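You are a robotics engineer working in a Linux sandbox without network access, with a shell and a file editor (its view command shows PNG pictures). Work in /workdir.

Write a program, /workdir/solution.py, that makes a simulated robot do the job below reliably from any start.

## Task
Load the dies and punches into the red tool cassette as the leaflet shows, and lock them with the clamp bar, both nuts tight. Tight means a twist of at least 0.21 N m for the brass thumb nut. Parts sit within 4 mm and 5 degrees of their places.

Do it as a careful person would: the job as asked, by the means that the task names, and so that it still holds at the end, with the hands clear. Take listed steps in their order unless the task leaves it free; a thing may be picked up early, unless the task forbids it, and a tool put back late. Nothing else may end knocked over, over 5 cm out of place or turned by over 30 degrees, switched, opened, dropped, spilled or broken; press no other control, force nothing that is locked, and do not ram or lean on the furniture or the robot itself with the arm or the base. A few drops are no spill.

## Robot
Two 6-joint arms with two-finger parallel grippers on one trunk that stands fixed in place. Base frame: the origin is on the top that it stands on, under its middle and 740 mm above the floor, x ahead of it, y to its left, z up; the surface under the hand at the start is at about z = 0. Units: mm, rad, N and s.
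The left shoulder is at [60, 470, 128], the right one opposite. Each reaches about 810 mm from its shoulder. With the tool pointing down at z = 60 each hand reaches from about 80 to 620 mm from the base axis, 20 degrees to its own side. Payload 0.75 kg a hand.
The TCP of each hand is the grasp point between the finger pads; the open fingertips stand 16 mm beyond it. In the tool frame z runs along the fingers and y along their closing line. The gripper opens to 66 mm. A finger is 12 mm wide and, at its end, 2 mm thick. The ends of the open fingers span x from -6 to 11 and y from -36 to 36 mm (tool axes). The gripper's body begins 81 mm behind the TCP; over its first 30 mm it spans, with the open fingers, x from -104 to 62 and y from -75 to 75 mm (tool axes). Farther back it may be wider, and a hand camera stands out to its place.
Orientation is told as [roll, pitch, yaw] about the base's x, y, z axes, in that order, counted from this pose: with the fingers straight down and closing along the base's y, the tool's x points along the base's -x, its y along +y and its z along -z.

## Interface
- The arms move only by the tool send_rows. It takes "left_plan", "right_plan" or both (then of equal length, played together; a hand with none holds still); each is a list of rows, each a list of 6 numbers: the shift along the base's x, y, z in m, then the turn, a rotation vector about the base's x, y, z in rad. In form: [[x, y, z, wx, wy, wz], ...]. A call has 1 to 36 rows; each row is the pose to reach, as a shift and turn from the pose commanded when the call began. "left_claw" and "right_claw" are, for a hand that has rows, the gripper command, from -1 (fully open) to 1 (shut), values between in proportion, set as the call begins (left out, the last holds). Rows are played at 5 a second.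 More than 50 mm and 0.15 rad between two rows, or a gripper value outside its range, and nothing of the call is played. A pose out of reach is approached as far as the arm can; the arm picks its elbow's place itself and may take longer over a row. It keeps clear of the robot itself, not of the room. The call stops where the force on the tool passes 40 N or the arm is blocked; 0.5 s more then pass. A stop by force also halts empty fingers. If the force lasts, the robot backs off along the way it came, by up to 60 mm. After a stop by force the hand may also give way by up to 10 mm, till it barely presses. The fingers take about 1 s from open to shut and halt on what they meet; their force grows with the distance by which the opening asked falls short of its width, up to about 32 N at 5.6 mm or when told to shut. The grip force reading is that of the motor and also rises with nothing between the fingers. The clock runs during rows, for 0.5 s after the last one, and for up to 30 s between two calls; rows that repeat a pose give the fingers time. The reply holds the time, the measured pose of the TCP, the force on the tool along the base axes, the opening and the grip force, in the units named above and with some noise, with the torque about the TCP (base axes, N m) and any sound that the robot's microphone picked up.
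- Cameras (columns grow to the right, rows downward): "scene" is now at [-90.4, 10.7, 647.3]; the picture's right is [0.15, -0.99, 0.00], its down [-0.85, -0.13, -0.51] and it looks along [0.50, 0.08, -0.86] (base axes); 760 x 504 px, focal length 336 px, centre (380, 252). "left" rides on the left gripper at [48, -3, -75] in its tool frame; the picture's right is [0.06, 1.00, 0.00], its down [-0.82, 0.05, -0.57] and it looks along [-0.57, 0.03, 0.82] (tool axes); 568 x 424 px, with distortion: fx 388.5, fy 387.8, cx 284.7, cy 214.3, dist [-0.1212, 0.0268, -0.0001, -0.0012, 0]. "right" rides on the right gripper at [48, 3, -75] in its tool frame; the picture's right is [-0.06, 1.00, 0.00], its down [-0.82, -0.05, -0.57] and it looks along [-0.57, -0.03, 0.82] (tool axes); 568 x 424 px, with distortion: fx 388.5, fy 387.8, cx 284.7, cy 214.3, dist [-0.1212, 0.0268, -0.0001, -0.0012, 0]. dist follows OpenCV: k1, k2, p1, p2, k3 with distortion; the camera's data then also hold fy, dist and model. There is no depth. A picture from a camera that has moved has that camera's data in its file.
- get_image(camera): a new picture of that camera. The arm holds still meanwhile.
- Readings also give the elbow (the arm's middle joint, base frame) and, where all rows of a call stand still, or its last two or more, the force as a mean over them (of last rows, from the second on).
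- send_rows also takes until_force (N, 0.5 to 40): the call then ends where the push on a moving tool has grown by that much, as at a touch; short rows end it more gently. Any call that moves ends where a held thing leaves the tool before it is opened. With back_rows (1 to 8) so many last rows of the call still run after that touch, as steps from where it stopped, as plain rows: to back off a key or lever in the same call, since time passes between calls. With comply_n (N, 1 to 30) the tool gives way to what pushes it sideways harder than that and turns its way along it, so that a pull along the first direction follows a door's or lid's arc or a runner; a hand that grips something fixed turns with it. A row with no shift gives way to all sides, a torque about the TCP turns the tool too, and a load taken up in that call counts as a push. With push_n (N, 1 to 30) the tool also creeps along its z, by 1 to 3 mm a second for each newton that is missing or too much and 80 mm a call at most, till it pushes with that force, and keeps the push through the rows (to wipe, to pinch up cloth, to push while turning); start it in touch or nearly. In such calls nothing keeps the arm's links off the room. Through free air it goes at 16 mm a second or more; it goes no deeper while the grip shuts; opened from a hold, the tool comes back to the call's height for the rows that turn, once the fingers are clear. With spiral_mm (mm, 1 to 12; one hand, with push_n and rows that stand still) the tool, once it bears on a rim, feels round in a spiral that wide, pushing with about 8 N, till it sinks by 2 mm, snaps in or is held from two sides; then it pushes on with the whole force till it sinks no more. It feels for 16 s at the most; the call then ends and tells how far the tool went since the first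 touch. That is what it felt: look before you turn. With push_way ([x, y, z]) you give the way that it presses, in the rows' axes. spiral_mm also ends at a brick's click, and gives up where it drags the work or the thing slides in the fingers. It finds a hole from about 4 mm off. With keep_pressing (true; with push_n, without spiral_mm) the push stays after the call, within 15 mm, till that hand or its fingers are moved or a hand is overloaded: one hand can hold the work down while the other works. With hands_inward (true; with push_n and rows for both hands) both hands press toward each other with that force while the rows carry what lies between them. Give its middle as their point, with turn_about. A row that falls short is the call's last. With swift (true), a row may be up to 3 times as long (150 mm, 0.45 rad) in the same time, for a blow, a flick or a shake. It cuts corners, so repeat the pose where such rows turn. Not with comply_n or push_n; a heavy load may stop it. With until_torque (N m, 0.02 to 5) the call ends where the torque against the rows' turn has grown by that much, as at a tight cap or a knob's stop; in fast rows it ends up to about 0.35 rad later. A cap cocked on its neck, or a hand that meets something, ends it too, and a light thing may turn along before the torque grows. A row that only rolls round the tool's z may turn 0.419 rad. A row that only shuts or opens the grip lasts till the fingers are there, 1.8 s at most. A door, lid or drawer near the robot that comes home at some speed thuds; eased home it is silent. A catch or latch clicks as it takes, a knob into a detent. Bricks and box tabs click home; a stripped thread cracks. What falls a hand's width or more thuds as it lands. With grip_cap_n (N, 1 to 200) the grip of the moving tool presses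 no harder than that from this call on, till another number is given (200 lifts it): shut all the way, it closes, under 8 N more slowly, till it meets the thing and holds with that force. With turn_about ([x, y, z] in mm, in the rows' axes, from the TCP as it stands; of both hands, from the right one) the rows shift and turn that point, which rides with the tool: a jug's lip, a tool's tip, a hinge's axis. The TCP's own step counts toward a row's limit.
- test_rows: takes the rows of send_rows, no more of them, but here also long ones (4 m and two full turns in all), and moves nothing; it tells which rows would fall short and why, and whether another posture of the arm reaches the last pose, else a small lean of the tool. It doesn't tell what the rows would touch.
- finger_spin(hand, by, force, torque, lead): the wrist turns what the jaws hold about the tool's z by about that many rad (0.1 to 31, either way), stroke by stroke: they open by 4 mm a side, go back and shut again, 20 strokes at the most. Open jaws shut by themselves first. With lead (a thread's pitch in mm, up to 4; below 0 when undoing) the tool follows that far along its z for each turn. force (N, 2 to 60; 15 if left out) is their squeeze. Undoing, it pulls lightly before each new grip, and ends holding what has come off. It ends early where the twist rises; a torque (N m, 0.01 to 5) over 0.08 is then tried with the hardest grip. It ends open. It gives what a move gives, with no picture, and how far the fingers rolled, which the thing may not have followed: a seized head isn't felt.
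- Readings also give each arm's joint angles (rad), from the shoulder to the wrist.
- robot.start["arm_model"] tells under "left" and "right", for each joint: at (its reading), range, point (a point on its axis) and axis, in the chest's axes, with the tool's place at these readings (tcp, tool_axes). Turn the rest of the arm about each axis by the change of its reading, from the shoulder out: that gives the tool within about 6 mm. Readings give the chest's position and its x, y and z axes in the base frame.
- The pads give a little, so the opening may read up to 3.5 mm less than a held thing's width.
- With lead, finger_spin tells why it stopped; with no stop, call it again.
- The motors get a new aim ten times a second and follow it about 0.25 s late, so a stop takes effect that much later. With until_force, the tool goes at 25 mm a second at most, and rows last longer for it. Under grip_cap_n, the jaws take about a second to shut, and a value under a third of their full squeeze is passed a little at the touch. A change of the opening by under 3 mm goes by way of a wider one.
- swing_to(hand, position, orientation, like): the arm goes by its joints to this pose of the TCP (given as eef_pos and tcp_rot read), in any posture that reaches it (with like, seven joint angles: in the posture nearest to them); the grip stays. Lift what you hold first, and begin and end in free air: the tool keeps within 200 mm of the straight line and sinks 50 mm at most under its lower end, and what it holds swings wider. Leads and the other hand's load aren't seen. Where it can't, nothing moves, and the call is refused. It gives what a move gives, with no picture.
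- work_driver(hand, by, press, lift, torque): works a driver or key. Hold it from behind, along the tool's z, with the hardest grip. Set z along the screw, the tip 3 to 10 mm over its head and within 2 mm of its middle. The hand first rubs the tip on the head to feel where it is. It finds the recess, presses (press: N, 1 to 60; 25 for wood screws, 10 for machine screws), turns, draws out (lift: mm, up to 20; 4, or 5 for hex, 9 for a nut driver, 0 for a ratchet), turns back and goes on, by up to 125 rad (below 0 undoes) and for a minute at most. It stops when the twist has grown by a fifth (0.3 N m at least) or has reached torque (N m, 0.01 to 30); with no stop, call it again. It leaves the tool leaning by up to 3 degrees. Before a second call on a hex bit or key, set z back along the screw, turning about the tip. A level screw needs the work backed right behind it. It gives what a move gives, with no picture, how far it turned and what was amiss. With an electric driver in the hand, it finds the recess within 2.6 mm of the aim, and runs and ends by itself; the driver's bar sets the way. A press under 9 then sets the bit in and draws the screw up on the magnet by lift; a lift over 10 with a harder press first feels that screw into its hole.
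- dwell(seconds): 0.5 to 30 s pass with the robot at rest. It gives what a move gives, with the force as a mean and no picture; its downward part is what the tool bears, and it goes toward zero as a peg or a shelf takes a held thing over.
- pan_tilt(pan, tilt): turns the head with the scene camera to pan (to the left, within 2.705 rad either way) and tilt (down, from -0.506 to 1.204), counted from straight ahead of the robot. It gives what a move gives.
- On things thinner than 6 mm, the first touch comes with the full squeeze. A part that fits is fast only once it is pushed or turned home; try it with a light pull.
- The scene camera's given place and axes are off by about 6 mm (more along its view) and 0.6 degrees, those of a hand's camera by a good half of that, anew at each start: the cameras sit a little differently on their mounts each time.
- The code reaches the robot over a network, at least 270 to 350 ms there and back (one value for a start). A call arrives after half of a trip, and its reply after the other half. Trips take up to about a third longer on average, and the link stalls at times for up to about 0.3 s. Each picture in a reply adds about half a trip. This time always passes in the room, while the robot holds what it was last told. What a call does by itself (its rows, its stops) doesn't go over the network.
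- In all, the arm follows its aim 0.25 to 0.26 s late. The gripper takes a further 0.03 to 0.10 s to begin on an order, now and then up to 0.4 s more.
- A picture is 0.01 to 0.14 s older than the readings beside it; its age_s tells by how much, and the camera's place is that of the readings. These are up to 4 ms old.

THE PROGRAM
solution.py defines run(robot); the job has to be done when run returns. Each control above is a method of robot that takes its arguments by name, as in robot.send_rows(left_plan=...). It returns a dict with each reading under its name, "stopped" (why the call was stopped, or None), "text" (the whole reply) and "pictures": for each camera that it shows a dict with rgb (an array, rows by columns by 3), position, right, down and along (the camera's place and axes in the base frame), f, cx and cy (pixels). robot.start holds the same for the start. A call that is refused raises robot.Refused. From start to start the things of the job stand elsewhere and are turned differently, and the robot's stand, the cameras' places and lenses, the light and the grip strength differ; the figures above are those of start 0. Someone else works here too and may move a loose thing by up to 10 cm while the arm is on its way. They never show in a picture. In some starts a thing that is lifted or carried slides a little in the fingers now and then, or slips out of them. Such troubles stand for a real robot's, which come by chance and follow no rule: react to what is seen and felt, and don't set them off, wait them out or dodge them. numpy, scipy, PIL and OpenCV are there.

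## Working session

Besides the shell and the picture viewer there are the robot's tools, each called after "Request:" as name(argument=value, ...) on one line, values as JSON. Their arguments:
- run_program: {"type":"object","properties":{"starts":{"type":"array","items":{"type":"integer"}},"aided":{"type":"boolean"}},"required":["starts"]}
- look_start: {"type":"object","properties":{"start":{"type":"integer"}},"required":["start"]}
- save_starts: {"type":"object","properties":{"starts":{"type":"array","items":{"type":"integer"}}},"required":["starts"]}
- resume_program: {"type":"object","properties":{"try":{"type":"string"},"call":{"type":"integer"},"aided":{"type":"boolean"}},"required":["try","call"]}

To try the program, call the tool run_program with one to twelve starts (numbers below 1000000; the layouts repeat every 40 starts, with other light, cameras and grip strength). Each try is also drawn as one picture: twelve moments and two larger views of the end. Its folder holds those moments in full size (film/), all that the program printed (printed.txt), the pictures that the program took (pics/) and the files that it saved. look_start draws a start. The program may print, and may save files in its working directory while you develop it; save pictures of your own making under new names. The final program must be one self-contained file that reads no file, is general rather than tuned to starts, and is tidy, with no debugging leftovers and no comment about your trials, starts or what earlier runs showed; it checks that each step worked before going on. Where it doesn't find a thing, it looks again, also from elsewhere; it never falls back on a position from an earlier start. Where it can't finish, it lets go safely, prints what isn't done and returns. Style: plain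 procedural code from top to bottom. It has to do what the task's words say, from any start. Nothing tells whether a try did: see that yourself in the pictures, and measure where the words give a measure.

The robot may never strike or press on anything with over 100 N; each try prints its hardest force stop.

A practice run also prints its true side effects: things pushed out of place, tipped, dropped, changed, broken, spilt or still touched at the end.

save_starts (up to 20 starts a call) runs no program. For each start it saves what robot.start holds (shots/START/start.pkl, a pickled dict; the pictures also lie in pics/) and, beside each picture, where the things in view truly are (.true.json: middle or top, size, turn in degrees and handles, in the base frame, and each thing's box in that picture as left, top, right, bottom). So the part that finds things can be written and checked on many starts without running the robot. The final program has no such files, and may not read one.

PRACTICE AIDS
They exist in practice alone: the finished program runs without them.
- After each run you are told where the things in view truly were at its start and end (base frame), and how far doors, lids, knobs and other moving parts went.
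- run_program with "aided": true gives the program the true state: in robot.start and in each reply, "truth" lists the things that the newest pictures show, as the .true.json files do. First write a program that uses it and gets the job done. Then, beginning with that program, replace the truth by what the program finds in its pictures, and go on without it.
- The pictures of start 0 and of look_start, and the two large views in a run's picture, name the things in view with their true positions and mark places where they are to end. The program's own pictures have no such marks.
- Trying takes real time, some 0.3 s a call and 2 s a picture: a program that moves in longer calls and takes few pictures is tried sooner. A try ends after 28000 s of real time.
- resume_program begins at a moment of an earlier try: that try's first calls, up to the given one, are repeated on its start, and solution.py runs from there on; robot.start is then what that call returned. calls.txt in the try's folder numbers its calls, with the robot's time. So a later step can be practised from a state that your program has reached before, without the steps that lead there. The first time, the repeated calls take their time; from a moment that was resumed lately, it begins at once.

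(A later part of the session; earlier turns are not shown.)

```bash
cd /workdir; cat src/s3.py src/s4.py
```

```text
# ---------------------------------------------------------------------------------------------- vision

HUES = np.radians([206, 188, 159, 69, 0])
ON_TABLE = np.array([12, 12, 0.4, 0.004, 0.004, 0.3])
ANY_WAY = np.array([12, 12, 8, 0.25, 0.25, 0.3])
FROM_AFAR, CLOSE_UP = (4, 3, 2, 1.5, 1, 0.8, 0.8), (9, 7, 5, 3.5, 2.5, 1.8, 1.3, 1, 1)


def new_view(picture, T=None):
    """A picture without lens distortion, its edge strengths and its colours."""
    image, f, c = picture['rgb'].astype(np.float32), picture['f'], np.array([picture['cx'], picture['cy']])
    valid = np.ones(image.shape[:2], np.float32)
    if 'dist' in picture:
        K = np.array([[f, 0, c[0]], [0, picture['fy'], c[1]], [0, 0, 1]])
        c = np.array([310.0, 230.0])
        maps = cv2.initUndistortRectifyMap(K, np.array(picture['dist']), np.diag([-1.0, -1, 1]),
                                           np.array([[f, 0, c[0]], [0, f, c[1]], [0, 0, 1]]), (620, 460), cv2.CV_32F)
        image = cv2.remap(image, *maps, cv2.INTER_CUBIC, borderMode=cv2.BORDER_REPLICATE).clip(0, 255)
        valid = cv2.remap(valid, *maps, cv2.INTER_NEAREST)
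    if T is None:
        u, _, v = np.linalg.svd(np.c_[picture['right'], picture['down'], picture['along']])
        T = frame(u @ v, picture['position'])
    valid = cv2.erode(valid, np.ones((7, 7)), borderValue=0) > 0
    return dict(image=image.round().astype(np.uint8), valid=valid, f=f, c=c, T=T, covers=[])


def developed(view):
    """Adds what is worked out from the pixels; only the views in use carry it."""
    if 'edges' in view:
        return view
    smooth = cv2.GaussianBlur(view['image'].astype(np.float32), (0, 0), 0.7)
    gx, gy = (cv2.Scharr(np.sqrt(smooth + 8), cv2.CV_32F, *order) / 32 for order in ((1, 0), (0, 1)))
    edges = cv2.merge([(gx * gx).sum(2), (gx * gy).sum(2), (gy * gy).sum(2)])
    noise = np.percentile((edges[..., 0] + edges[..., 2])[view['valid']][::7], 40)
    r, g, b = cv2.split(np.log(smooth + 4))
    blueness, greenness, light = b - r, g - (r + b) / 2, (r + g + b) / 3
    table = view['valid'] & (np.abs(blueness - 0.43) < 0.26) & (np.abs(greenness) < 0.09) & (light > 3.2)
    blue, green, bright = ((np.median(layer[table]) for layer in (blueness, greenness, light))
                           if table.mean() > 0.04 else (0.43, 0, 4.1))
    blueness, greenness = blueness - blue, greenness - green
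    shade = cv2.morphologyEx(light, cv2.MORPH_CLOSE, np.ones((2 * int(30 * view['f'] / view['T'][Z, 3]) + 1,) * 2))
    other = np.maximum.reduce([(-blueness - 0.1) / 0.12, (blueness - 0.15) / 0.17, (np.abs(greenness) - 0.05) / 0.1,
                               (np.minimum(shade, bright) - light - 0.4) / 0.45]).clip(0, 1)
    hue, strength = np.arctan2(1.15 * greenness, blueness + 0.43), np.hypot(1.15 * greenness, blueness + 0.43)
    colours = [np.exp((np.cos(hue - h) - 1) / 0.08) * ((strength - least) / 0.25).clip(0, 1)
               for h, least in zip(HUES, (0.35, 0.45, 0.35, 0.15, 0.6))]
    colours.append(((light - bright - 0.3) / 0.3).clip(0, 1) * (strength < 0.3))
    view.update(edges=edges / (5 * noise + 0.0015), areas=(255 * np.array([other] + colours)).astype(np.uint8))
    return view


def project(view, points, T=None):
    Q = put(inv(view['T'] if T is None else T), points)
    return Q[..., :2] / np.maximum(Q[..., 2:], 1) * view['f'] + view['c']


def pixels(image, uv):
    """Row and column of the pixels nearest to uv, kept inside the picture."""
    return (np.clip(np.rint(uv[..., 1]), 0, image.shape[0] - 1).astype(int),
            np.clip(np.rint(uv[..., 0]), 0, image.shape[1] - 1).astype(int))


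def on_level(view, uv, z):
    ray = np.r_[(uv - view['c']) / view['f'], 1] @ view['T'][:3, :3].T
    return view['T'][:3, 3] + ray * (z - view['T'][Z, 3]) / ray[Z]


def silhouette(view, things, margin=0):
    """The pixels that things cover; what lies behind the camera is cut off."""
    mask = np.zeros(view['valid'].shape, np.uint8)
    for thing in things:
        for solid in thing['shape']['solids']:
            Q = put(inv(view['T']) @ thing['T'], solid)
            front, back = Q[Q[:, Z] > 3], Q[Q[:, Z] <= 3]
            if len(front):
                share = (front[:, None, Z:] - 3) / (front[:, None, Z:] - back[:, Z:])
                Q = np.r_[front, (front[:, None] + share * (back - front[:, None])).reshape(-1, 3)]
                uv = (Q[:, :2] / Q[:, 2:] * view['f'] + view['c']).clip(-30000, 30000)
                cv2.fillConvexPoly(mask, cv2.convexHull(np.rint(uv).astype(np.int32)), 1)
    return cv2.dilate(mask, np.ones((2 * margin + 1,) * 2)) > 0


def facing(shape, toward):
    """Weights of the sample points for unit directions toward the eye, before any is hidden."""
    slant = (shape['normals'] * toward).sum(-1)
    length = norm(np.cross(shape['along'], toward))
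    outline = np.abs(slant) * norm(shape['along']) <= 0.131 * length
    return np.where(shape['clue'] < 0, outline * length / shape['spacing'], slant.clip(0))


def in_sight(view, shape, M, others):
    """Weights of a shape's sample points at the pose M in the camera; those that are not seen get none."""
    eye = inv(M)[:3, 3]
    toward = eye - shape['points']
    Q = put(M, shape['points'])
    uv = Q[:, :2] / np.maximum(Q[:, 2:], 1) * view['f'] + view['c']
    fineness = np.minimum(shape['spacing'] * view['f'] / np.maximum(Q[:, Z], 1) / 3, 1)
    weights = facing(shape, toward / norm(toward)[:, None]) * view['valid'][pixels(view['valid'], uv)] * (Q[:, Z] > 20)
    weights *= np.where(shape['clue'] < 0, fineness, fineness ** 2)
    middle = put(M, shape['centre'])
    for other, N in [(shape, M)] + [(o['shape'], inv(view['T']) @ o['T']) for o in others + view['covers']]:
        place = put(N, other['centre'])
        nearest = middle * np.clip(place @ middle / (middle @ middle), 0, 1)
        if norm(place - nearest) < shape['radius'] + other['radius']:
            seen = np.flatnonzero(weights)
            weights[seen[hidden_by(other, put(inv(N), Q[seen]), inv(N)[:3, 3])]] = 0
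    return weights


def match_edges(view, shape, M, chosen, width):
    """For edge points: the offset (px) to the picture's edges, how well they are borne out, and the slope of
    the offset against a shift and turn of the shape about its origin, in camera axes."""
    Q, along = put(M, shape['points'][chosen]), shape['along'][chosen] @ M[:3, :3].T
    ray = Q[:, :2] / Q[:, 2:]
    tangent = along[:, :2] - ray * along[:, 2:]
    normal = np.c_[-tangent[:, 1], tangent[:, 0]] / (norm(tangent)[:, None] + 1e-9)
    step = 0.75
    offsets = np.arange(-int(2.6 * width / step) - 2, int(2.6 * width / step) + 3) * step
    uv = ((ray * view['f'] + view['c'])[:, None] + offsets[:, None] * normal[:, None]).astype(np.float32)
    tensor = cv2.remap(developed(view)['edges'], uv, None, cv2.INTER_CUBIC)
    across = (tensor @ np.c_[normal[:, 0] ** 2, 2 * normal.prod(1), normal[:, 1] ** 2][..., None])[..., 0].clip(0)
    total = (tensor[..., 0] + tensor[..., 2]).clip(0)[:, 1:-1]
    a, b, c = np.sqrt(across[:, :-2]), np.sqrt(across[:, 1:-1]), np.sqrt(across[:, 2:])
    place = offsets[1:-1] + step * (0.5 * (a - c) / np.minimum(a - 2 * b + c, -1e-6)).clip(-0.5, 0.5)
    votes = ((b > a) & (b >= c)) * (b * b / (b * b + 1 + 5 * (total - b * b).clip(0))) * np.exp(-0.5 * (place / width) ** 2)
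    support = votes.sum(1)
    slope = np.c_[normal, -(normal * ray).sum(1)] * view['f'] / Q[:, 2:]
    return ((votes * place).sum(1) / (support + 1e-9), support.clip(0, 1),
            np.c_[slope, np.cross(Q - M[:3, 3], slope)])


def adjust(links, poses_at, spread, widths, x=None, drift=None, slack=0.35):
    """Fits parameters x to the pictures.  Each link is (view, shape, things that may hide it); poses_at(x) gives
    the pose of each link's shape in its camera, from which it may drift by about `slack` mm on its own."""
    x = np.zeros(len(spread)) if x is None else x.copy()
    drift = np.zeros((len(links), 6)) if drift is None else drift.copy()
    stiffness = np.diag((slack * np.array([1, 1, 1.5, 0.006, 0.006, 0.006])) ** -2.0)
    for count, width in enumerate(widths):
        poses = poses_at(x)
        if count % 4 == 0:
            moved = np.array([poses_at(x + step) for step in np.eye(len(x)) * 1e-5])
            spin = moved[..., :3, :3] @ np.swapaxes(poses[:, :3, :3], 1, 2)
            slopes = np.concatenate([(moved - poses)[..., :3, 3], spin[..., [2, 0, 1], [1, 2, 0]]], -1) / 1e-5
            weights = [in_sight(view, shape, changed(M, d), others) * (shape['clue'] < 0)
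                       for (view, shape, others), M, d in zip(links, poses, drift)]
        A, g, kept = np.diag(spread ** -2.0), -x / spread ** 2, []
        for i, (view, shape, _) in enumerate(links):
            chosen, H, b, J = np.flatnonzero(weights[i] > 0.1), np.zeros((6, 6)), np.zeros(6), slopes[:, i].T
            if len(chosen):
                offset, support, slope = match_edges(view, shape, changed(poses[i], drift[i]), chosen, width)
                weighted = slope.T * weights[i][chosen] * support / (support + 0.15) / (2 * width ** 2)
                H = weighted @ slope
                b = weighted @ offset * 1.3 + H @ drift[i]
            K = inv(H + stiffness)
            A += J.T @ (H - H @ K @ H) @ J
            g += J.T @ (b - H @ K @ b)
            kept.append((K, H @ J, b))
        step = np.linalg.solve(A, g)
        x += step
        drift = np.array([K @ (b - HJ @ step) for K, HJ, b in kept])
    return x, [changed(M, d) for M, d in zip(poses_at(x), drift)]


def agreement(view, shape, M, others):
    """Weight seen and weight borne out, for the edges, the area and the colour of a shape."""
    weights, clue = in_sight(view, shape, M, others), shape['clue']
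    borne = np.zeros(len(weights))
    chosen = np.flatnonzero((weights > 0) & (clue < 0))
    if len(chosen):
        size = 0.3 * view['f'] / norm(put(M, shape['centre']))
        borne[chosen] = match_edges(view, shape, M, chosen, np.hypot(0.7, size))[1]
    chosen = np.flatnonzero((weights > 0) & (clue >= 0))
    where = pixels(view['valid'], project(view, shape['points'][chosen], inv(M)))
    borne[chosen] = developed(view)['areas'][(clue[chosen] - OUTLINE, *where)] / 255
    return np.array([(weights[part].sum(), weights[part] @ borne[part])
                     for part in (clue < 0, clue == OUTLINE, clue > OUTLINE)])


def fit(thing, views, others, spread, widths=FROM_AFAR, axes=None):
    """The thing moved to where it suits the views best, with its score and the shares of edges, area and colour
    that are borne out.  The spread tells how far it may shift along the axes and turn about them."""
    shape, cameras = thing['shape'], inv(np.array([view['T'] for view in views]))
    axes = shift(*centre_of(thing)) if axes is None else axes
    local = inv(axes) @ thing['T']

    def pose_at(x):
        return axes @ twist(x) @ local

    x, poses = adjust([(view, shape, others) for view in views], lambda x: cameras @ pose_at(x), spread, widths)
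    seen, borne = sum(agreement(view, shape, M, others) for view, M in zip(views, poses)).T
    score = (borne - seen * [0.3, 0.45, 0.3]) @ [1, 0.8, 3 if shape.get('family') in ('die', 'punch') else 0.8]
    return dict(thing, T=pose_at(x), score=score, seen=seen, shares=borne / (seen + 1e-6))


def score_of(thing):
    return thing['score']


def clue_maps(view, known, reach):
    """Evidence at half size for edges of eight directions within `reach` px, for area and for each colour.
    Where known things are seen, only edges count, and on a plate what is not of its colour and brightness."""
    edges, taken = developed(view)['edges'], silhouette(view, known, 2)
    usable = view['valid'] & ~silhouette(view, view['covers'], 2)
    size = 2 * int(reach / 2) + 1
    maps = []
    for a in np.arange(8) * np.pi / 8:
        across = edges @ np.float32([np.cos(a) ** 2, np.sin(2 * a), np.sin(a) ** 2])
        strength = across / (across + 1 + 5 * (edges[..., 0] + edges[..., 2] - across))
        maps.append(cv2.GaussianBlur(cv2.dilate(strength, np.ones((size, size))), (0, 0), reach / 2) - 0.45)
    areas, redness = view['areas'] / np.float32(255), np.log(view['image'][..., 0] + np.float32(4))
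    area, colours = (areas[0] - 0.45) * ~taken, (areas[1:] - 0.25) * ~taken
    for plate in (thing for thing in known if 'top' in thing['shape']):
        bare = silhouette(view, [plate]) & ~silhouette(view, without(known, plate), 2)
        if bare.any():
            own = COLOURS.index(plate['shape']['colour'])
            lit = ((redness - np.percentile(redness[bare], 70) + 0.8) / 0.3).clip(0, 1)
            area += bare * (0.55 - areas[1 + own] * lit)
            colours += bare * (areas[1:] - 0.25) * (np.arange(len(COLOURS)) != own)[:, None, None]
    maps += [0.8 * area, *2 * colours]
    return np.array([(m * usable)[::2, ::2] for m in maps], np.float32)


def clue_of(shape, chosen, M):
    """For sample points at the pose M in the camera, the clue map that speaks for each."""
    Q, along = put(M, shape['points'][chosen]), shape['along'][chosen] @ M[:3, :3].T
    tangent = along[:, :2] - Q[:, :2] / Q[:, 2:] * along[:, 2:]
    direction = np.rint(np.arctan2(tangent[:, 0], -tangent[:, 1]) * 8 / np.pi).astype(int) % 8
    return np.where(shape['clue'][chosen] < 0, direction, shape['clue'][chosen])


def sphere_points(count):
    z, a = 1 - (2 * np.arange(count) + 1) / count, np.arange(count) * np.pi * (3 - 5 ** 0.5)
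    return np.c_[np.sqrt(1 - z * z) * np.cos(a), np.sqrt(1 - z * z) * np.sin(a), z]


DIRECTIONS = sphere_points(400)


def seen_along(shape, direction):
    """Every other sample point that is seen from about this direction, and its weight."""
    index = int(np.argmax(DIRECTIONS @ direction))
    table = shape.setdefault('table', {})
    if index not in table:
        weights = facing(shape, DIRECTIONS[index])
        weights[1::2] = 0
        chosen = np.flatnonzero(weights > 0.25)
        chosen = chosen[~hidden_by(shape, shape['points'][chosen], shape['centre'] + 400 * DIRECTIONS[index])]
        table[index] = chosen, weights[chosen].astype(np.float32)
    return table[index]


def attitudes(shape, any_way):
    """Turns in which a shape may rest on a flat top, or else turns of all sorts."""
    tilts = shape['rests']
    if any_way:
        ups = sphere_points(600 if shape['family'] == 'bar' else 150)
        ups = ups[(ups[:, X] >= (-1 if shape.get('ear') else 0)) & (ups[:, X] < (0.3 if shape['family'] == 'bar' else 1))]
        tilts = [turn(Y, -np.arccos(z)) @ turn(Z, -np.arctan2(y, x)) for x, y, z in ups]
    step = 6 if shape['family'] == 'bar' else 15 if any_way else 10
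    found = []
    for tilt in tilts:
        level = abs(tilt[Z, Z]) > 0.999 and not shape.get('ear')
        span = (step if shape['family'] == 'nut' else 180) if level else 360
        found += list(turn(Z, np.radians(np.arange(0, span, step))) @ tilt)
    return found


def search(kinds, spot, views, known, floors, any_way=False):
    """The best-fitting things of these kinds near a spot, best first."""
    radius = max(SHAPES[kind]['radius'] for kind in kinds)
    cell, play = (5.0, 17) if radius > 100 else (3.0, 11 if any_way else 17)
    half = play + int(radius / cell) + 2
    levels = np.arange(int((max(floors) + min(2 * radius, 160)) / cell) + 2)
    z, x, y = np.meshgrid(levels, *[np.arange(-half, half + 1)] * 2, indexing='ij')
    grid = np.stack([x, y, z], -1) * cell + [*spot[:2], 0]
    volumes = []
    for view in views:
        scale = view['f'] / norm(view['T'][:3, 3] - spot)
        maps = clue_maps(view, known, max(0.7 * cell * scale, 1.5)) * min(scale, 1)
        volume = maps[(slice(None), *pixels(maps[0], project(view, grid) / 2))]
        volumes.append(sliding_window_view(volume, (2 * play + 1,) * 2, (2, 3)))
    guesses = []
    for kind in kinds:
        shape = SHAPES[kind]
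        for R, floor in ((R, floor) for R in attitudes(shape, any_way) for floor in floors):
            T = shift(*spot[:2] - put(R, shape['centre'])[:2], floor - put(R, shape['corners'])[:, Z].min()) @ R
            score = 0
            for view, volume in zip(views, volumes):
                M = inv(view['T']) @ T
                chosen, weights = seen_along(shape, inv(M)[:3, 3] - shape['centre'])
                x, y, z = np.rint((put(T, shape['points'][chosen]) - [*spot[:2], 0]) / cell).astype(int).T
                windows = volume[clue_of(shape, chosen, M), z.clip(0, levels[-1]), x + half - play, y + half - play]
                score = score + weights @ windows.reshape(len(chosen), -1)
            best = np.array(divmod(int(score.argmax()), 2 * play + 1)) - play
            guesses.append((score.max(), new_thing(kind, shift(*best * cell) @ T)))
    picked, most = [], 12 if any_way else 4
    for _, guess in sorted(guesses, key=lambda g: -g[0]):
        same = [p for p in picked if p['kind'] == guess['kind']]
        if ((not same or len(picked) < 3 * most and len(same) < most) and all(apart(guess, p) > 9 for p in same)
                and not collides(guess, known, 6)):
            picked.append(guess)
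    spread = ANY_WAY if any_way else ON_TABLE
    return sorted((fit(guess, views, known, spread) for guess in picked), key=score_of, reverse=True)


def collides(thing, others, depth):
    """Whether a thing reaches so deep into others or into the table, or sits just where another part does."""
    return (part_clearance(thing['shape'], thing['T'][None], others)[0] < -depth
            or any(norm(centre_of(thing) - centre_of(other)) < 12 for other in others))


def twins(shape):
    """The turns that leave a shape looking the same."""
    count = 1 if shape.get('ear') else 24 if shape['family'] == 'nut' else 2
    return turn(Z, np.arange(count) * 2 * np.pi / count)


def apart(a, b):
    """How far the corners of a thing lie, at the most, from those of the same thing at another pose."""
    corners = a['shape']['corners']
    return norm(put(a['T'] @ twins(a['shape']), corners) - put(b['T'], corners)).max(1).min()


# ------------------------------------------------------------------------------------- keeping clear

HOME = (250, 435, 280)


def body_of(arm, q):
    frames = joint_frames(arm['base'], q)
    return [new_thing('upper arm', frames[1]), new_thing('forearm', frames[2]), new_thing('hand', frames[5])]


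def fingers_at(T, opening):
    return [new_thing(('finger cover', side), T @ shift(y=side * opening / 2)) for side in (1, -1)]


def whole_arm(arm):
    return body_of(arm, posture(arm)) + fingers_at(tool(arm), arm['opening'])


def other_arm(w, arm):
    return next(other for other in w['arms'] if other['side'] != arm['side'])


def things_about(w, *but):
    """All that stands on the table, except the given things."""
    return [thing for thing in w['room'] + w['plates'] + w['parts'] + w['unknown']
            if not any(thing is other for other in but)]


def clearance(points, radii, things, table=True):
    """For each set of points (poses x points x 3), the least gap of balls around them to things and table."""
    gaps = (points[..., Z] - radii).min(-1) if table else np.full(len(points), 99.0)
    low, high = points.min(1), points.max(1)
    reach = 30 + np.max(radii)
    for thing in things:
        shape = thing['shape']
        corners = put(thing['T'], shape['corners'])
        rows = np.flatnonzero(np.maximum(low - corners.max(0), corners.min(0) - high).max(1) < reach)
        local = put(inv(thing['T']), points[rows])
        row, point = np.nonzero((np.abs(local - shape['centre']) - shape['half']).max(-1) < 30 + radii)
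        np.minimum.at(gaps, rows[row], distance_to(shape, local[row, point]) - radii[point] - thing.get('berth', 0))
    return gaps


def base_clearance(arm, q, opening):
    """For postures q, the hand's gap to the zone round the arm's base which the robot does not let it enter."""
    T = joint_frames(shift(z=70), q - arm['offsets'])[-1]
    finger, rail = np.array([(3, 0, 7), (-16, 17, -38), (19, 19, -42)]), np.array([(5, 88, -105), (-95, 15, -115)])
    x, y, z = np.concatenate([put(T @ shift(y=side * opening / 2), finger * [1, side, 1]) for side in (1, -1)]
                             + [put(T, rail * [1, side, 1]) for side in (1, -1)], 1).T
    return norm(np.dstack([x - 61, np.abs(y) - 60 + 0.23 * x.clip(0), np.abs(z) - 10]).clip(0)).min(0) - 57


def arm_clearance(arm, q, opening, things):
    """For postures q, the least gap of the fingers, and of the hand and links less a margin for their size."""
    frames = joint_frames(arm['base'], q)
    finger, hand = SHAPES['finger skin'], SHAPES['hand skin']
    upper, fore = np.linspace([10, 0, 190], [55, 0, 300], 4), np.linspace([0, 0, 40], [0, 0, 300], 8)
    points = np.concatenate([put(frames[5] @ shift(y=side * opening / 2), finger * [1, side, 1]) for side in (1, -1)]
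                            + [put(frames[5], hand), put(frames[1], upper), put(frames[2], fore)], 1)
    radii = np.repeat([0.0, 7, 58, 48], [2 * len(finger), len(hand), len(upper), len(fore)])
    return np.minimum(clearance(points, radii, things), base_clearance(arm, q, opening))


def part_clearance(shape, poses, things, table=True):
    if 'skin' not in shape:
        shape['skin'] = skin_points(shape['solids'], 1.8 * shape['spacing'] + 2)
    return clearance(put(poses, shape['skin']), np.zeros(len(shape['skin'])), things, table)


def way_is_clear(arm, a, b, things, ends, berth):
    """Whether the joints can go straight from a to b.  Near the `ends` (pose, gap) the berth shrinks."""
    poses = tool_at(arm, np.array([a, b]))
    count = int(max(norm(poses[1, :3, 3] - poses[0, :3, 3]) / 14, np.abs(b - a).max() / 0.07)) + 2
    q = np.linspace(a, b, count)
    poses = tool_at(arm, q)
    needed = np.min([np.minimum(gap - 2 + berth * norm(poses[:, :3, 3] - T[:3, 3]) / 150, berth) for T, gap in ends], 0)
    return passable(arm, q) and (gaps_at(arm, q, things) > needed).all()


def gaps_at(arm, q, things):
    gaps = arm_clearance(arm, q, arm['opening'], things)
    if arm['held']:
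        gaps = np.minimum(gaps, part_clearance(arm['held']['shape'], tool_at(arm, q) @ arm['held']['grip'], things))
    return gaps


def detours(arm, q):
    """The posture itself, then postures above it, drawn in toward the shoulder, and with the upper arm upright."""
    raised = joints_for(arm['base'], shift(z=[25, 55, 90, 140, 200]) @ tool_at(arm, q))
    drawn_in, upright = np.array([(q[0], -0.45, 1.85, 0, 1.6, q[5]), (q[0], -0.1, 1.65, 0, 1.6, q[5])])
    inward = np.array([-0.5 * arm['side'], -0.25, 1.75, 0, 1.6, q[5]])
    found = np.r_[raised, [q + share * (drawn_in - q) for share in (0.15, 0.3, 0.6, 1)], [inward, upright]]
    return [q] + list(found[(joint_margin(arm, found) > 0) & (np.abs(found - q)[:, 3:].max(1) < 1.8)])


def effort(arm, a, b):
    """A measure of the way between postures, in mm."""
    return (np.abs(b - a) * [350, 350, 250, 50, 60, 30]).sum(-1)


def plan_way(w, arm, start, goal, berth=18):
    """The shortest of a few ways, through up to two further postures, that keeps clear of everything."""
    things = things_about(w) + [dict(part, berth=20) for part in whole_arm(other_arm(w, arm))]
    ends = list(zip(tool_at(arm, np.array([start, goal])), gaps_at(arm, np.array([start, goal]), things)))
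    firsts, lasts, clear = detours(arm, start), detours(arm, goal), {}
    ways = [[start, a, b, goal] for a in firsts for b in lasts]
    for way in sorted(ways, key=lambda way: effort(arm, np.array(way[:-1]), np.array(way[1:])).sum()):
        for a, b in (way[:2], way[2:], way[1:3]):
            if (id(a), id(b)) not in clear:
                clear[id(a), id(b)] = a is b or way_is_clear(arm, a, b, things, ends, berth)
            if not clear[id(a), id(b)]:
                break
        else:
            return way
    return None


def travel(w, arm, goal):
    """Brings the arm to a posture, gently if it holds something, and slows down toward the end."""
    way = plan_way(w, arm, posture(arm), goal) or plan_way(w, arm, posture(arm), goal, 10)
    if way is None:
        raise Setback('the %s arm finds no clear way' % arm['name'])
    path = []
    for a, b in zip(way, way[1:]):
        if a is not b:
            move = change(tool_at(arm, a), tool_at(arm, b))
            rows = max(norm(move[:3]) / 36, norm(move[3:]) / 0.11, np.abs(b - a).max() / 0.11) * (1.3 if arm['held'] else 1)
            speeds = np.r_[0.5, np.ones(int(rows)), 0.5, 0.2]
            path += [a + (b - a) * share for share in np.cumsum(speeds) / speeds.sum()]
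    follow(arm, path)


def home_of(arm):
    return joints_for(arm['base'], shift(*np.multiply(HOME, [1, arm['side'], 1])) @ pointing(0, 0))


def park(w, arm):
    if np.abs(posture(arm) - home_of(arm)).max() > 0.12:
        travel(w, arm, home_of(arm))


def park_both(w):
    for arm in sorted(w['arms'], key=lambda arm: arm is not w['at work']):
        park(w, arm)


def take_over(w, arm):
    """Makes this the arm at work: the other one gets out of the way."""
    park(w, other_arm(w, arm))
    w['at work'] = arm
```

```bash
cd /workdir; cat src/s5.py src/s6.py
```

```text
# --------------------------------------------------------------------------------------------- looking

CELL = 3.0
GROUND = np.stack(np.meshgrid(np.arange(-330, 930, CELL), np.arange(-840, 840, CELL), indexing='ij'), -1)


def disc(diameter):
    return cv2.getStructuringElement(cv2.MORPH_ELLIPSE, (2 * int(diameter / 2) + 1,) * 2)


def from_above(view, mask, z):
    """A mask of the picture laid out on the level z, in the cells of GROUND."""
    uv = project(view, np.dstack([GROUND, np.full(GROUND.shape[:2], z)]).reshape(-1, 3))
    return (mask & view['valid'])[pixels(mask, uv)].reshape(GROUND.shape[:2]).astype(np.uint8)


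def patches(mask, least):
    """The places of the connected patches of a ground mask that cover at least so many square mm."""
    count, labels, stats, _ = cv2.connectedComponentsWithStats(mask)
    return [GROUND[labels == i].astype(np.float32) for i in range(1, count) if stats[i, 4] * CELL ** 2 >= least]


def coloured(view, colour):
    return developed(view)['areas'][1 + COLOURS.index(colour)] > 110


def find_plates(view, kind):
    """Cassettes or racks in a view from above, found by their colour and size, best first."""
    shape, yaws, matches, found = SHAPES[kind], np.radians(np.arange(0, 180, 4)), [], []
    mask = from_above(view, coloured(view, shape['colour']), RACK_TOP).astype(np.float32)
    offsets = GROUND[:121, :121] - GROUND[60, 60]
    for yaw in yaws:
        beyond = (np.abs(offsets @ turn(Z, yaw)[:2, :2]) - shape['half'][:2]).max(-1)
        inside, around = beyond < 0, (beyond > 6) & (beyond < 24)
        matches.append(cv2.filter2D(mask, -1, inside / inside.sum() - around / around.sum()))
    best, yaws = np.max(matches, 0), yaws[np.argmax(matches, 0)]
    while best.max() > 0.4:
        centre, yaw = GROUND.reshape(-1, 2)[best.argmax()], yaws.flat[best.argmax()]
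        best[norm(GROUND - centre) < 150] = 0
        guesses = [new_thing(kind, shift(*centre) @ turn(Z, yaw + half)) for half in (0, np.pi)]
        found.append(max((fit(guess, [view], [], ON_TABLE) for guess in guesses), key=score_of))
    return sorted((plate for plate in found if plate['shares'][0] > 0.5), key=score_of, reverse=True)


def find_room(w, view):
    """Puts the walls at the table's far and left edges, and a tall block where something large hides the table."""
    table = cv2.morphologyEx(from_above(view, developed(view)['areas'][0] < 128, 0), cv2.MORPH_OPEN, disc(7))
    centre, sides, angle = cv2.minAreaRect(np.concatenate(patches(table, 4000)))
    quarters = round(angle / 90)
    T, (a, b) = shift(*centre) @ turn(Z, np.radians(angle - 90 * quarters)), np.roll(sides, quarters) / 2
    w['table'] = dict(shape=hull_shape([box(-a, a, -b, b, -1, 0)]), T=T)
    w['room'] = [dict(new_thing('pole', np.eye(4)), berth=5)]
    w['room'] += [new_thing('arm base', shift(*arm['base'][:2, 3])) for arm in w['arms']]
    known = silhouette(view, view['covers'] + w['plates'] + w['room'], 4)
    hidden = from_above(view, (view['areas'][0] >= 128) & ~known, 0) * on_table(w, GROUND, 6)
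    for span in ((a, a + 300, -b, b), (-a, a, b, b + 300)):
        w['room'].append(dict(kind='wall', shape=hull_shape([box(*span, 0, 900)]), T=T, berth=3))
    white = from_above(view, coloured(view, 'white'), 0)
    count, labels = cv2.connectedComponents(cv2.morphologyEx(hidden, cv2.MORPH_OPEN, np.ones((25, 25))))
    for block in (labels == i for i in range(1, count)):
        paper = white[block].mean() > 0.4
        if not paper:
            block = cv2.dilate(block.astype(np.uint8), disc(41)) * cv2.morphologyEx(hidden, cv2.MORPH_OPEN, disc(7)) > 0
        foot = cv2.convexHull(GROUND[block].astype(np.float32))[:, 0]
        foot = np.c_[np.r_[foot, foot + (foot - view['T'][:2, 3]) * 0.3], np.zeros(2 * len(foot))]
        w['room'].append(dict(kind='block', shape=hull_shape([np.r_[foot, foot + [140 * paper, 0, 330]]]),
                              T=np.eye(4), berth=3))


def on_table(w, places, margin):
    local = (places[..., :2] - w['table']['T'][:2, 3]) @ w['table']['T'][:2, :2]
    return (np.abs(local) < w['table']['shape']['half'][:2] - margin).all(-1)


def scene_view(w):
    park_both(w)
    view = new_view(w['robot'].get_image(camera='scene')['pictures']['scene'])
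    view.update(given=view['T'], T=view['T'] @ w['scene error'], covers=sum(map(whole_arm, w['arms']), []))
    return view


def hand_view(w, arm):
    picture = w['robot'].get_image(camera=arm['name'])['pictures'][arm['name']]
    view = new_view(picture, tool(arm) @ arm['mount'])
    view.update(arm=arm, read=arm['read'], covers=fingers_at(tool(arm), arm['opening'])
                + body_of(arm, posture(arm))[:2] + whole_arm(other_arm(w, arm)))
    return view


LOOKS = np.array([pointing(yaw, pitch) @ turn(Z, roll) for pitch in (0, 0.35, 0.7) for yaw in np.arange(12) * np.pi / 6
                  for roll in np.arange(4 if pitch else 1) * np.pi / 2])


def outlooks(w, arm, spot, distances):
    """Clear postures from which the hand camera sees a spot between the fingers, and the camera's places."""
    places = np.array([48, 0, -75]) + np.outer(distances, [-0.4, 0, 0.917])
    q = joints_for(arm['base'], (shift(*spot) @ LOOKS[:, None] @ shift(*-places.T)).reshape(-1, 4, 4))
    q = q[joint_margin(arm, q) > 0.08]
    q = q[arm_clearance(arm, q, WIDE, things_about(w)) > 22]
    eyes = (tool_at(arm, q) @ arm['mount'])[:, :3, 3]
    rays = spot + (eyes - spot)[:, None] * np.linspace(0.25, 1, 12)[:, None]
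    free = clearance(rays, np.zeros(12), w['room'] + w['parts']) > 8
    return q[free], eyes[free]


def line_up(view, plates, reach=80):
    """The turn of the camera that lays the plates on what the picture shows."""
    margin, best = reach // 2, (-np.inf, None)
    maps = np.pad(clue_maps(view, [], 4), ((0, 0), (margin, margin), (margin, margin)))
    windows = sliding_window_view(maps, (2 * margin + 1,) * 2, (1, 2))
    for roll in np.radians(np.arange(-9, 10, 1.5)):
        camera, score = view['T'] @ turn(Z, roll), 0
        for plate in plates:
            shape, M = plate['shape'], inv(camera) @ plate['T']
            chosen, weights = seen_along(shape, inv(M)[:3, 3] - shape['centre'])
            uv = project(view, shape['points'][chosen], inv(M)) / 2
            weights = weights * (np.abs(uv - view['c'] / 2) < view['c'] / 2).all(1)
            seen = windows[(clue_of(shape, chosen, M), *pixels(view['valid'][::2, ::2], uv))]
            score = score + weights @ seen.reshape(len(chosen), -1)
        down, right = (np.array(divmod(int(score.argmax()), 2 * margin + 1)) - margin) * 2 / view['f']
        if score.max() > best[0]:
            best = score.max(), turn(Z, roll) @ twist([0, 0, 0, down, -right, 0])
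    return best[1]


def calibration_postures(w, arm, count):
    """Postures as unlike as can be, from which the cassette or the nearest rack is seen."""
    cassette = w['cassette']['T']
    rack = min(w['plates'][1:] or w['plates'], key=lambda plate: norm(plate['T'][:3, 3] - arm['base'][:3, 3]))
    spots = [put(cassette, np.array([0, y, 20.0])) for y in (-70, 70)] + [(rack['T'] + cassette)[:3, 3] / 2, rack['T'][:3, 3]]
    q = np.concatenate([outlooks(w, arm, spot, [250])[0] for spot in spots])
    q = q[(np.abs(q[:, 5]) < 2.5) & (np.abs(q[:, 3]) < 1.4) & (joint_margin(arm, q) > 0.15)]
    scaled = q * [2, 1.5, 1.5, 1, 1.5, 0.6]
    chosen = [norm(scaled - np.median(scaled, 0)).argmin()]
    while len(chosen) < count:
        chosen.append(norm(scaled[:, None] - scaled[chosen]).min(1).argmax())
    tour = [chosen.pop(0)]
    while chosen:
        tour.append(chosen.pop(effort(arm, q[tour[-1]], q[chosen]).argmin()))
    return q[tour]


def calibrate(w, scene):
    """Looks at cassette and racks with both hands, and fits the joints' offsets, the places of arms and
    cameras, and the places of cassette and racks to all these pictures."""
    plates, views = w['plates'], [scene]
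    first = [shift(*plate['T'][:2, 3]) @ turn(Z, np.arctan2(*plate['T'][[1, 0], 0])) for plate in plates]
    spread = np.r_[np.tile(np.r_[0.006, 0.008, 0.01, 0.03, 0.04, 0.04, np.repeat([3, 0.004, 3.5, 0.006], 3)], 2),
                   np.repeat([6, 0.01], 3), np.tile([15, 15, 0.03], len(plates))]

    def poses_at(x):
        for arm, (offsets, base, mount) in zip(w['arms'], x[:36].reshape(2, 3, 6)):
            arm.update(offsets=offsets, base=shoulder_at(arm['side']) @ twist(base),
                       mount=camera_mount(arm['side']) @ twist(mount))
        w['scene error'] = twist(x[36:42])
        for plate, T, part in zip(plates, first, x[42:].reshape(-1, 3)):
            plate['T'] = T @ twist([part[0], part[1], 0, 0, 0, part[2]])
        scene['T'] = scene['given'] @ w['scene error']
        for arm in w['arms']:
            own = [view for view in views[1:] if view['arm'] is arm]
            for view, T in zip(own, tool_at(arm, np.reshape([view['read'] for view in own], (-1, 6)) + arm['offsets'])):
                view['T'], view['tool'] = T @ arm['mount'], T
        return (inv(np.array([view['T'] for view in views]))[:, None] @ [plate['T'] for plate in plates]).reshape(-1, 4, 4)

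    def refit(x, widths, turned=np.eye(4)):
        poses = poses_at(x)
        drift = np.zeros((len(poses), 6))
        drift[-len(plates):] = [change(M, inv(turned) @ M) for M in poses[-len(plates):]]
        for view in views[1:]:
            view['covers'] = fingers_at(view['tool'], WIDE)
        links = [(view, plate['shape'], []) for view in views for plate in plates]
        x = adjust(links, poses_at, spread, widths, x, drift)[0]
        seen, borne = sum(agreement(views[-1], plate['shape'], M, []) for plate, M in zip(plates, poses_at(x)[-len(plates):]))[0]
        return x, borne / (seen + 20)

    x = refit(np.zeros(len(spread)), (2, 1.5, 1, 1))[0]
    for arm in w['arms']:
        take_over(w, arm)
        for q in calibration_postures(w, arm, 8):
            try:
                travel(w, arm, q)
            except Setback:
                swing(arm, posture(arm))
                continue
            views.append(hand_view(w, arm))
            fitted, share = refit(x, (5, 4, 3, 2, 1.5, 1.5, 1, 1), line_up(views[-1], plates))
            if share > 0.45:
                x = fitted
            else:
                views.pop()
                poses_at(x)
        if sum(view.get('arm') is arm for view in views) < 5:
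            raise Setback('the %s hand camera does not find the cassette' % arm['name'])
    refit(x, (1.5, 1, 0.8, 0.8))


def spots_in(w, view):
    """Places where the view shows something on the table, or on cassette or racks, that is not accounted for."""
    scale = view['f'] / view['T'][Z, 3]
    margin = int(3 * scale) + 2
    table = cv2.erode(silhouette(view, [w['table']]).astype(np.uint8), disc(9)) > 0
    strange = (developed(view)['areas'][0] > 128) & table
    for plate in w['plates']:
        solids, top = plate['shape']['solids'], plate['shape']['top']
        body, studs = (dict(plate, shape=dict(solids=[s for s in solids if (s[:, Z].max() > top) == high]))
                       for high in (False, True))
        odd = silhouette(view, [body]) & ~coloured(view, plate['shape']['colour']) & ~silhouette(view, [studs], margin)
        odd = cv2.morphologyEx(odd.astype(np.uint8), cv2.MORPH_OPEN, disc(17 * scale)) > 0
        strange = strange & ~silhouette(view, [plate], margin) | odd
    known = [thing for thing in w['room'] if thing['kind'] != 'wall'] + w['parts'] + view['covers']
    strange = from_above(view, strange & ~silhouette(view, known, margin), 24)
    amount = cv2.GaussianBlur(cv2.morphologyEx(strange, cv2.MORPH_OPEN, disc(3)).astype(np.float32), (0, 0), 12 / CELL)
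    peaks = (amount == cv2.dilate(amount, disc(15))) & (amount > 0.2)
    return [(np.r_[place, 24], size) for place, size in zip(GROUND[peaks], amount[peaks])]


def look_from(w, arm, q):
    """A hand view from a posture, with the fingers wide open; None if no way leads there."""
    take_over(w, arm)
    if arm['opening'] < WIDE - 5:
        grip(arm, WIDE)
    if not plan_way(w, arm, posture(arm), q):
        return None
    travel(w, arm, q)
    return hand_view(w, arm)


def look_at(w, spot):
    """Two hand views of a spot from different sides, taken with the nearer arm if it can."""
    for arm in sorted(w['arms'], key=lambda arm: norm(spot - arm['base'][:3, 3]) - 60 * (arm is w['at work'])):
        q, eyes = outlooks(w, arm, spot, [200, 235, 280])
        rays, views = (eyes - spot) / norm(eyes - spot)[:, None], []
        cost = 3 * norm(eyes - spot) + 900 * np.abs(rays[:, Z] - 0.77)
        while len(views) < 2 and np.isfinite(cost).any():
            best = (cost + 0.6 * effort(arm, posture(arm), q)).argmin()
            cost[best] = np.inf
            if view := look_from(w, arm, q[best]):
                views.append(view)
                cost += 2500 * (rays @ rays[best] - 0.55).clip(0)
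        if views:
            return views
    return []


# ----------------------------------------------------------------------------------- finding the parts

STOCK = ['clamp bar', 'ear punch', 'ear punch', 'orange punch', 'blue punch', 'green die', 'red die', 'blue die',
         'yellow die', 'nut', 'nut']


def missing(w):
    left = list(STOCK)
    for part in w['parts']:
        left.remove(part['kind'])
    return left


def without(things, thing):
    return [other for other in things if other is not thing]


def forget(w, part):
    """Takes a part off the list and notes where it was last."""
    w['parts'] = without(w['parts'], part)
    w['lost'].insert(0, part)


def remember(w, part):
    """Puts a part on the list; if that has all of its kind already, in place of the most doubtful of them."""
    if part['kind'] not in missing(w):
        forget(w, min((other for other in w['parts'] if other['kind'] == part['kind']), key=lambda p: p['shares'][0]))
    w['parts'].append(part)
    w['lost'] = [other for other in w['lost'] if other['kind'] in missing(w)]


def screens(w, part=None):
    """The things that may hide a part."""
    return without(w['parts'] + w['plates'], part)


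def convincing(thing):
    """Whether enough of a fitted thing is seen and borne out.  A nut's knurled rim suits its model less well."""
    edges, _, colour = thing['shares']
    if thing['kind'] == 'nut':
        return thing['seen'][0] > 25 and (edges > 0.55 or edges > 0.38 and colour > 0.6)
    return thing['seen'][0] > 25 and edges > 0.47 and thing['score'] > 0


def clearly_better(a, b):
    return a['score'] > 1.08 * b['score'] + 3 and apart(a, b) > 2


def or_askew(thing, views, others, widths):
    """A fitted thing, or the same at another height and tilt if that suits the views clearly better."""
    loose = fit(thing, views, others, ANY_WAY, widths)
    return loose if clearly_better(loose, thing) else thing


def or_reversed(part, views, others):
    """A fitted part, or the same with its ear at the other end if that suits the views better."""
    if not part['shape'].get('ear'):
        return part
    return max(part, fit(dict(part, T=part['T'] @ turn(Z, np.pi)), views, others, ANY_WAY * 0.1), key=score_of)


def floors_at(w, spot):
    """The heights on which something may rest near a spot."""
    floors = [0]
    for plate in w['plates']:
        if (np.abs(put(inv(plate['T']), spot)) < plate['shape']['half'] + 20)[:2].all():
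            floors += [plate['shape']['top'], SEAT]
            if plate is w['cassette'] and len(w['parts']) > 9:
                floors += [BAR_SEAT, NUT_SEAT, NUT_ON_STUD, 68.5]
    return floors


def best_match(w, spot, views, kinds, any_way):
    """The part of these kinds that suits the views of a spot best, if it is convincing."""
    known = screens(w)
    found = search(kinds, spot, views, known, floors_at(w, spot), any_way) if kinds else []
    found += [fit(part, views, known, ANY_WAY) for part in w['lost']
              if part['kind'] in kinds and norm((centre_of(part) - spot)[:2]) < 40]
    if not found:
        return None
    for part in sorted(found, key=score_of)[-4:] if any_way else []:
        part = or_reversed(fit(part, views, known, ANY_WAY, CLOSE_UP), views, known)
        found.append(fit(part, views, known, ANY_WAY))
    part = or_reversed(or_askew(max(found, key=score_of), views, known, FROM_AFAR), views, known)
    return part if convincing(part) and not collides(part, known, 4.5) else None


def recognise(w, spot, views):
    """The part that the views show at a spot, if any: resting on a flat top, or else lying anyhow."""
    bar = [kind for kind in missing(w) if kind == 'clamp bar']
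    small = sorted(set(missing(w)) - set(bar))
    for kinds, any_way in ((bar, False), (sorted(set(STOCK[1:])), False), (small, True), (bar, True)):
        part = best_match(w, spot, views, kinds, any_way)
        if part:
            doubtful = part['shares'][0] < 0.62 and not any_way
            rival = best_match(w, spot, views, [part['kind']], True) if doubtful else None
            return rival if rival and clearly_better(rival, part) else part
    return None


def still_there(w, part, scene):
    """Whether the scene view shows yellow where the bar or a nut is listed, or anything where another part is."""
    _, area, colour = agreement(scene, part['shape'], inv(scene['T']) @ part['T'], screens(w, part) + w['room'][:3])
    (seen, borne), least = {'bar': (colour, 0.7), 'nut': (colour, 0.35)}.get(part['shape']['family'], (area, 0.55))
    return borne > least * seen - 0.5


def overviews(w, scene):
    """The scene view, then views of the table from above with the hands."""
    yield scene
    for arm in w['arms']:
        for x, y in ((440, 480), (440, 230), (280, 40), (150, 250), (0, 170)):
            q, eyes = outlooks(w, arm, np.array([x, y * arm['side'], 0.0]), [290, 340])
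            for best in np.argsort(-eyes[:, Z])[:5]:
                if view := look_from(w, arm, q[best]):
                    yield view
                    break


def next_spot(w, view, tried):
    """Where to look next: at the bar, at the nearest thing not accounted for, where a part was last, and
    only then at the far end of the table."""
    arm, far = w['at work'], w['cassette']['T'][X, 3] + 330
    yellow = from_above(view, coloured(view, 'yellow') & ~silhouette(view, w['room'], 2), 5)
    spots = [(0, np.r_[patch.mean(0), 24]) for patch in patches(yellow, 3000) if 'clamp bar' in missing(w)]
    spots += [(norm(spot - tool(arm)[:3, 3]) + 1000 * (spot[Y] * arm['side'] < 0) + 4000 * (spot[X] > far), spot)
              for spot, _ in spots_in(w, view)]
    spots += [(3000, np.r_[centre_of(part)[:2], 24]) for part in w['lost']]
    spots = [(cost, spot) for cost, spot in spots if all(norm(spot - other) > 25 for other in tried)]
    return min(spots, key=lambda entry: entry[0])[1] if spots else None


def find_missing(w, scene):
    """Looks closely at every spot where a missing part may be; meanwhile the hands keep above all that may stand."""
    w['unknown'], tried, looks = [new_thing('unseen', np.eye(4))], [], 0
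    for view in overviews(w, scene):
        while missing(w) and looks < 30 and (spot := next_spot(w, view, tried)) is not None:
            part, looks = recognise(w, spot, look_at(w, spot) + [view]), looks + 1
            if part is None or part['kind'] not in missing(w):
                tried.append(spot)
            if part is not None:
                remember(w, part)
        if not missing(w):
            break
    w['given up'] = missing(w)


def look_over(w, needed=None):
    """Brings the list of parts up to date: forgets those that have gone, and finds those that are missing."""
    scene = scene_view(w)
    for part in list(w['parts']):
        if not still_there(w, part, scene):
            forget(w, part)
    if missing(w) and (missing(w) != w['given up'] or needed in missing(w)):
        find_missing(w, scene)
    w['unknown'] = [new_thing('unknown', shift(*spot[:2])) for spot, size in spots_in(w, scene)
                    if size > 0.5 and all(norm(spot - centre_of(part)) > 90 for part in w['parts'])]


def on_cassette(w, part):
    return (np.abs(put(inv(w['cassette']['T']), centre_of(part))) < w['cassette']['shape']['half'])[:2].all()


def inspect(w):
    """Looks at the parts on the cassette from two sides and measures them anew."""
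    parts = [part for part in w['parts'] if on_cassette(w, part)]
    views = look_at(w, put(w['cassette']['T'], np.array([0, 0, 70.0]))) if parts else []
    for part in parts if views else []:
        others = screens(w, part)
        seen = or_askew(fit(part, views, others, NEARBY), views, others, FROM_AFAR)
        if convincing(seen):
            part.update(seen)
        elif seen['seen'][0] > 60 and seen['shares'][0] < 0.33:
            forget(w, part)
```

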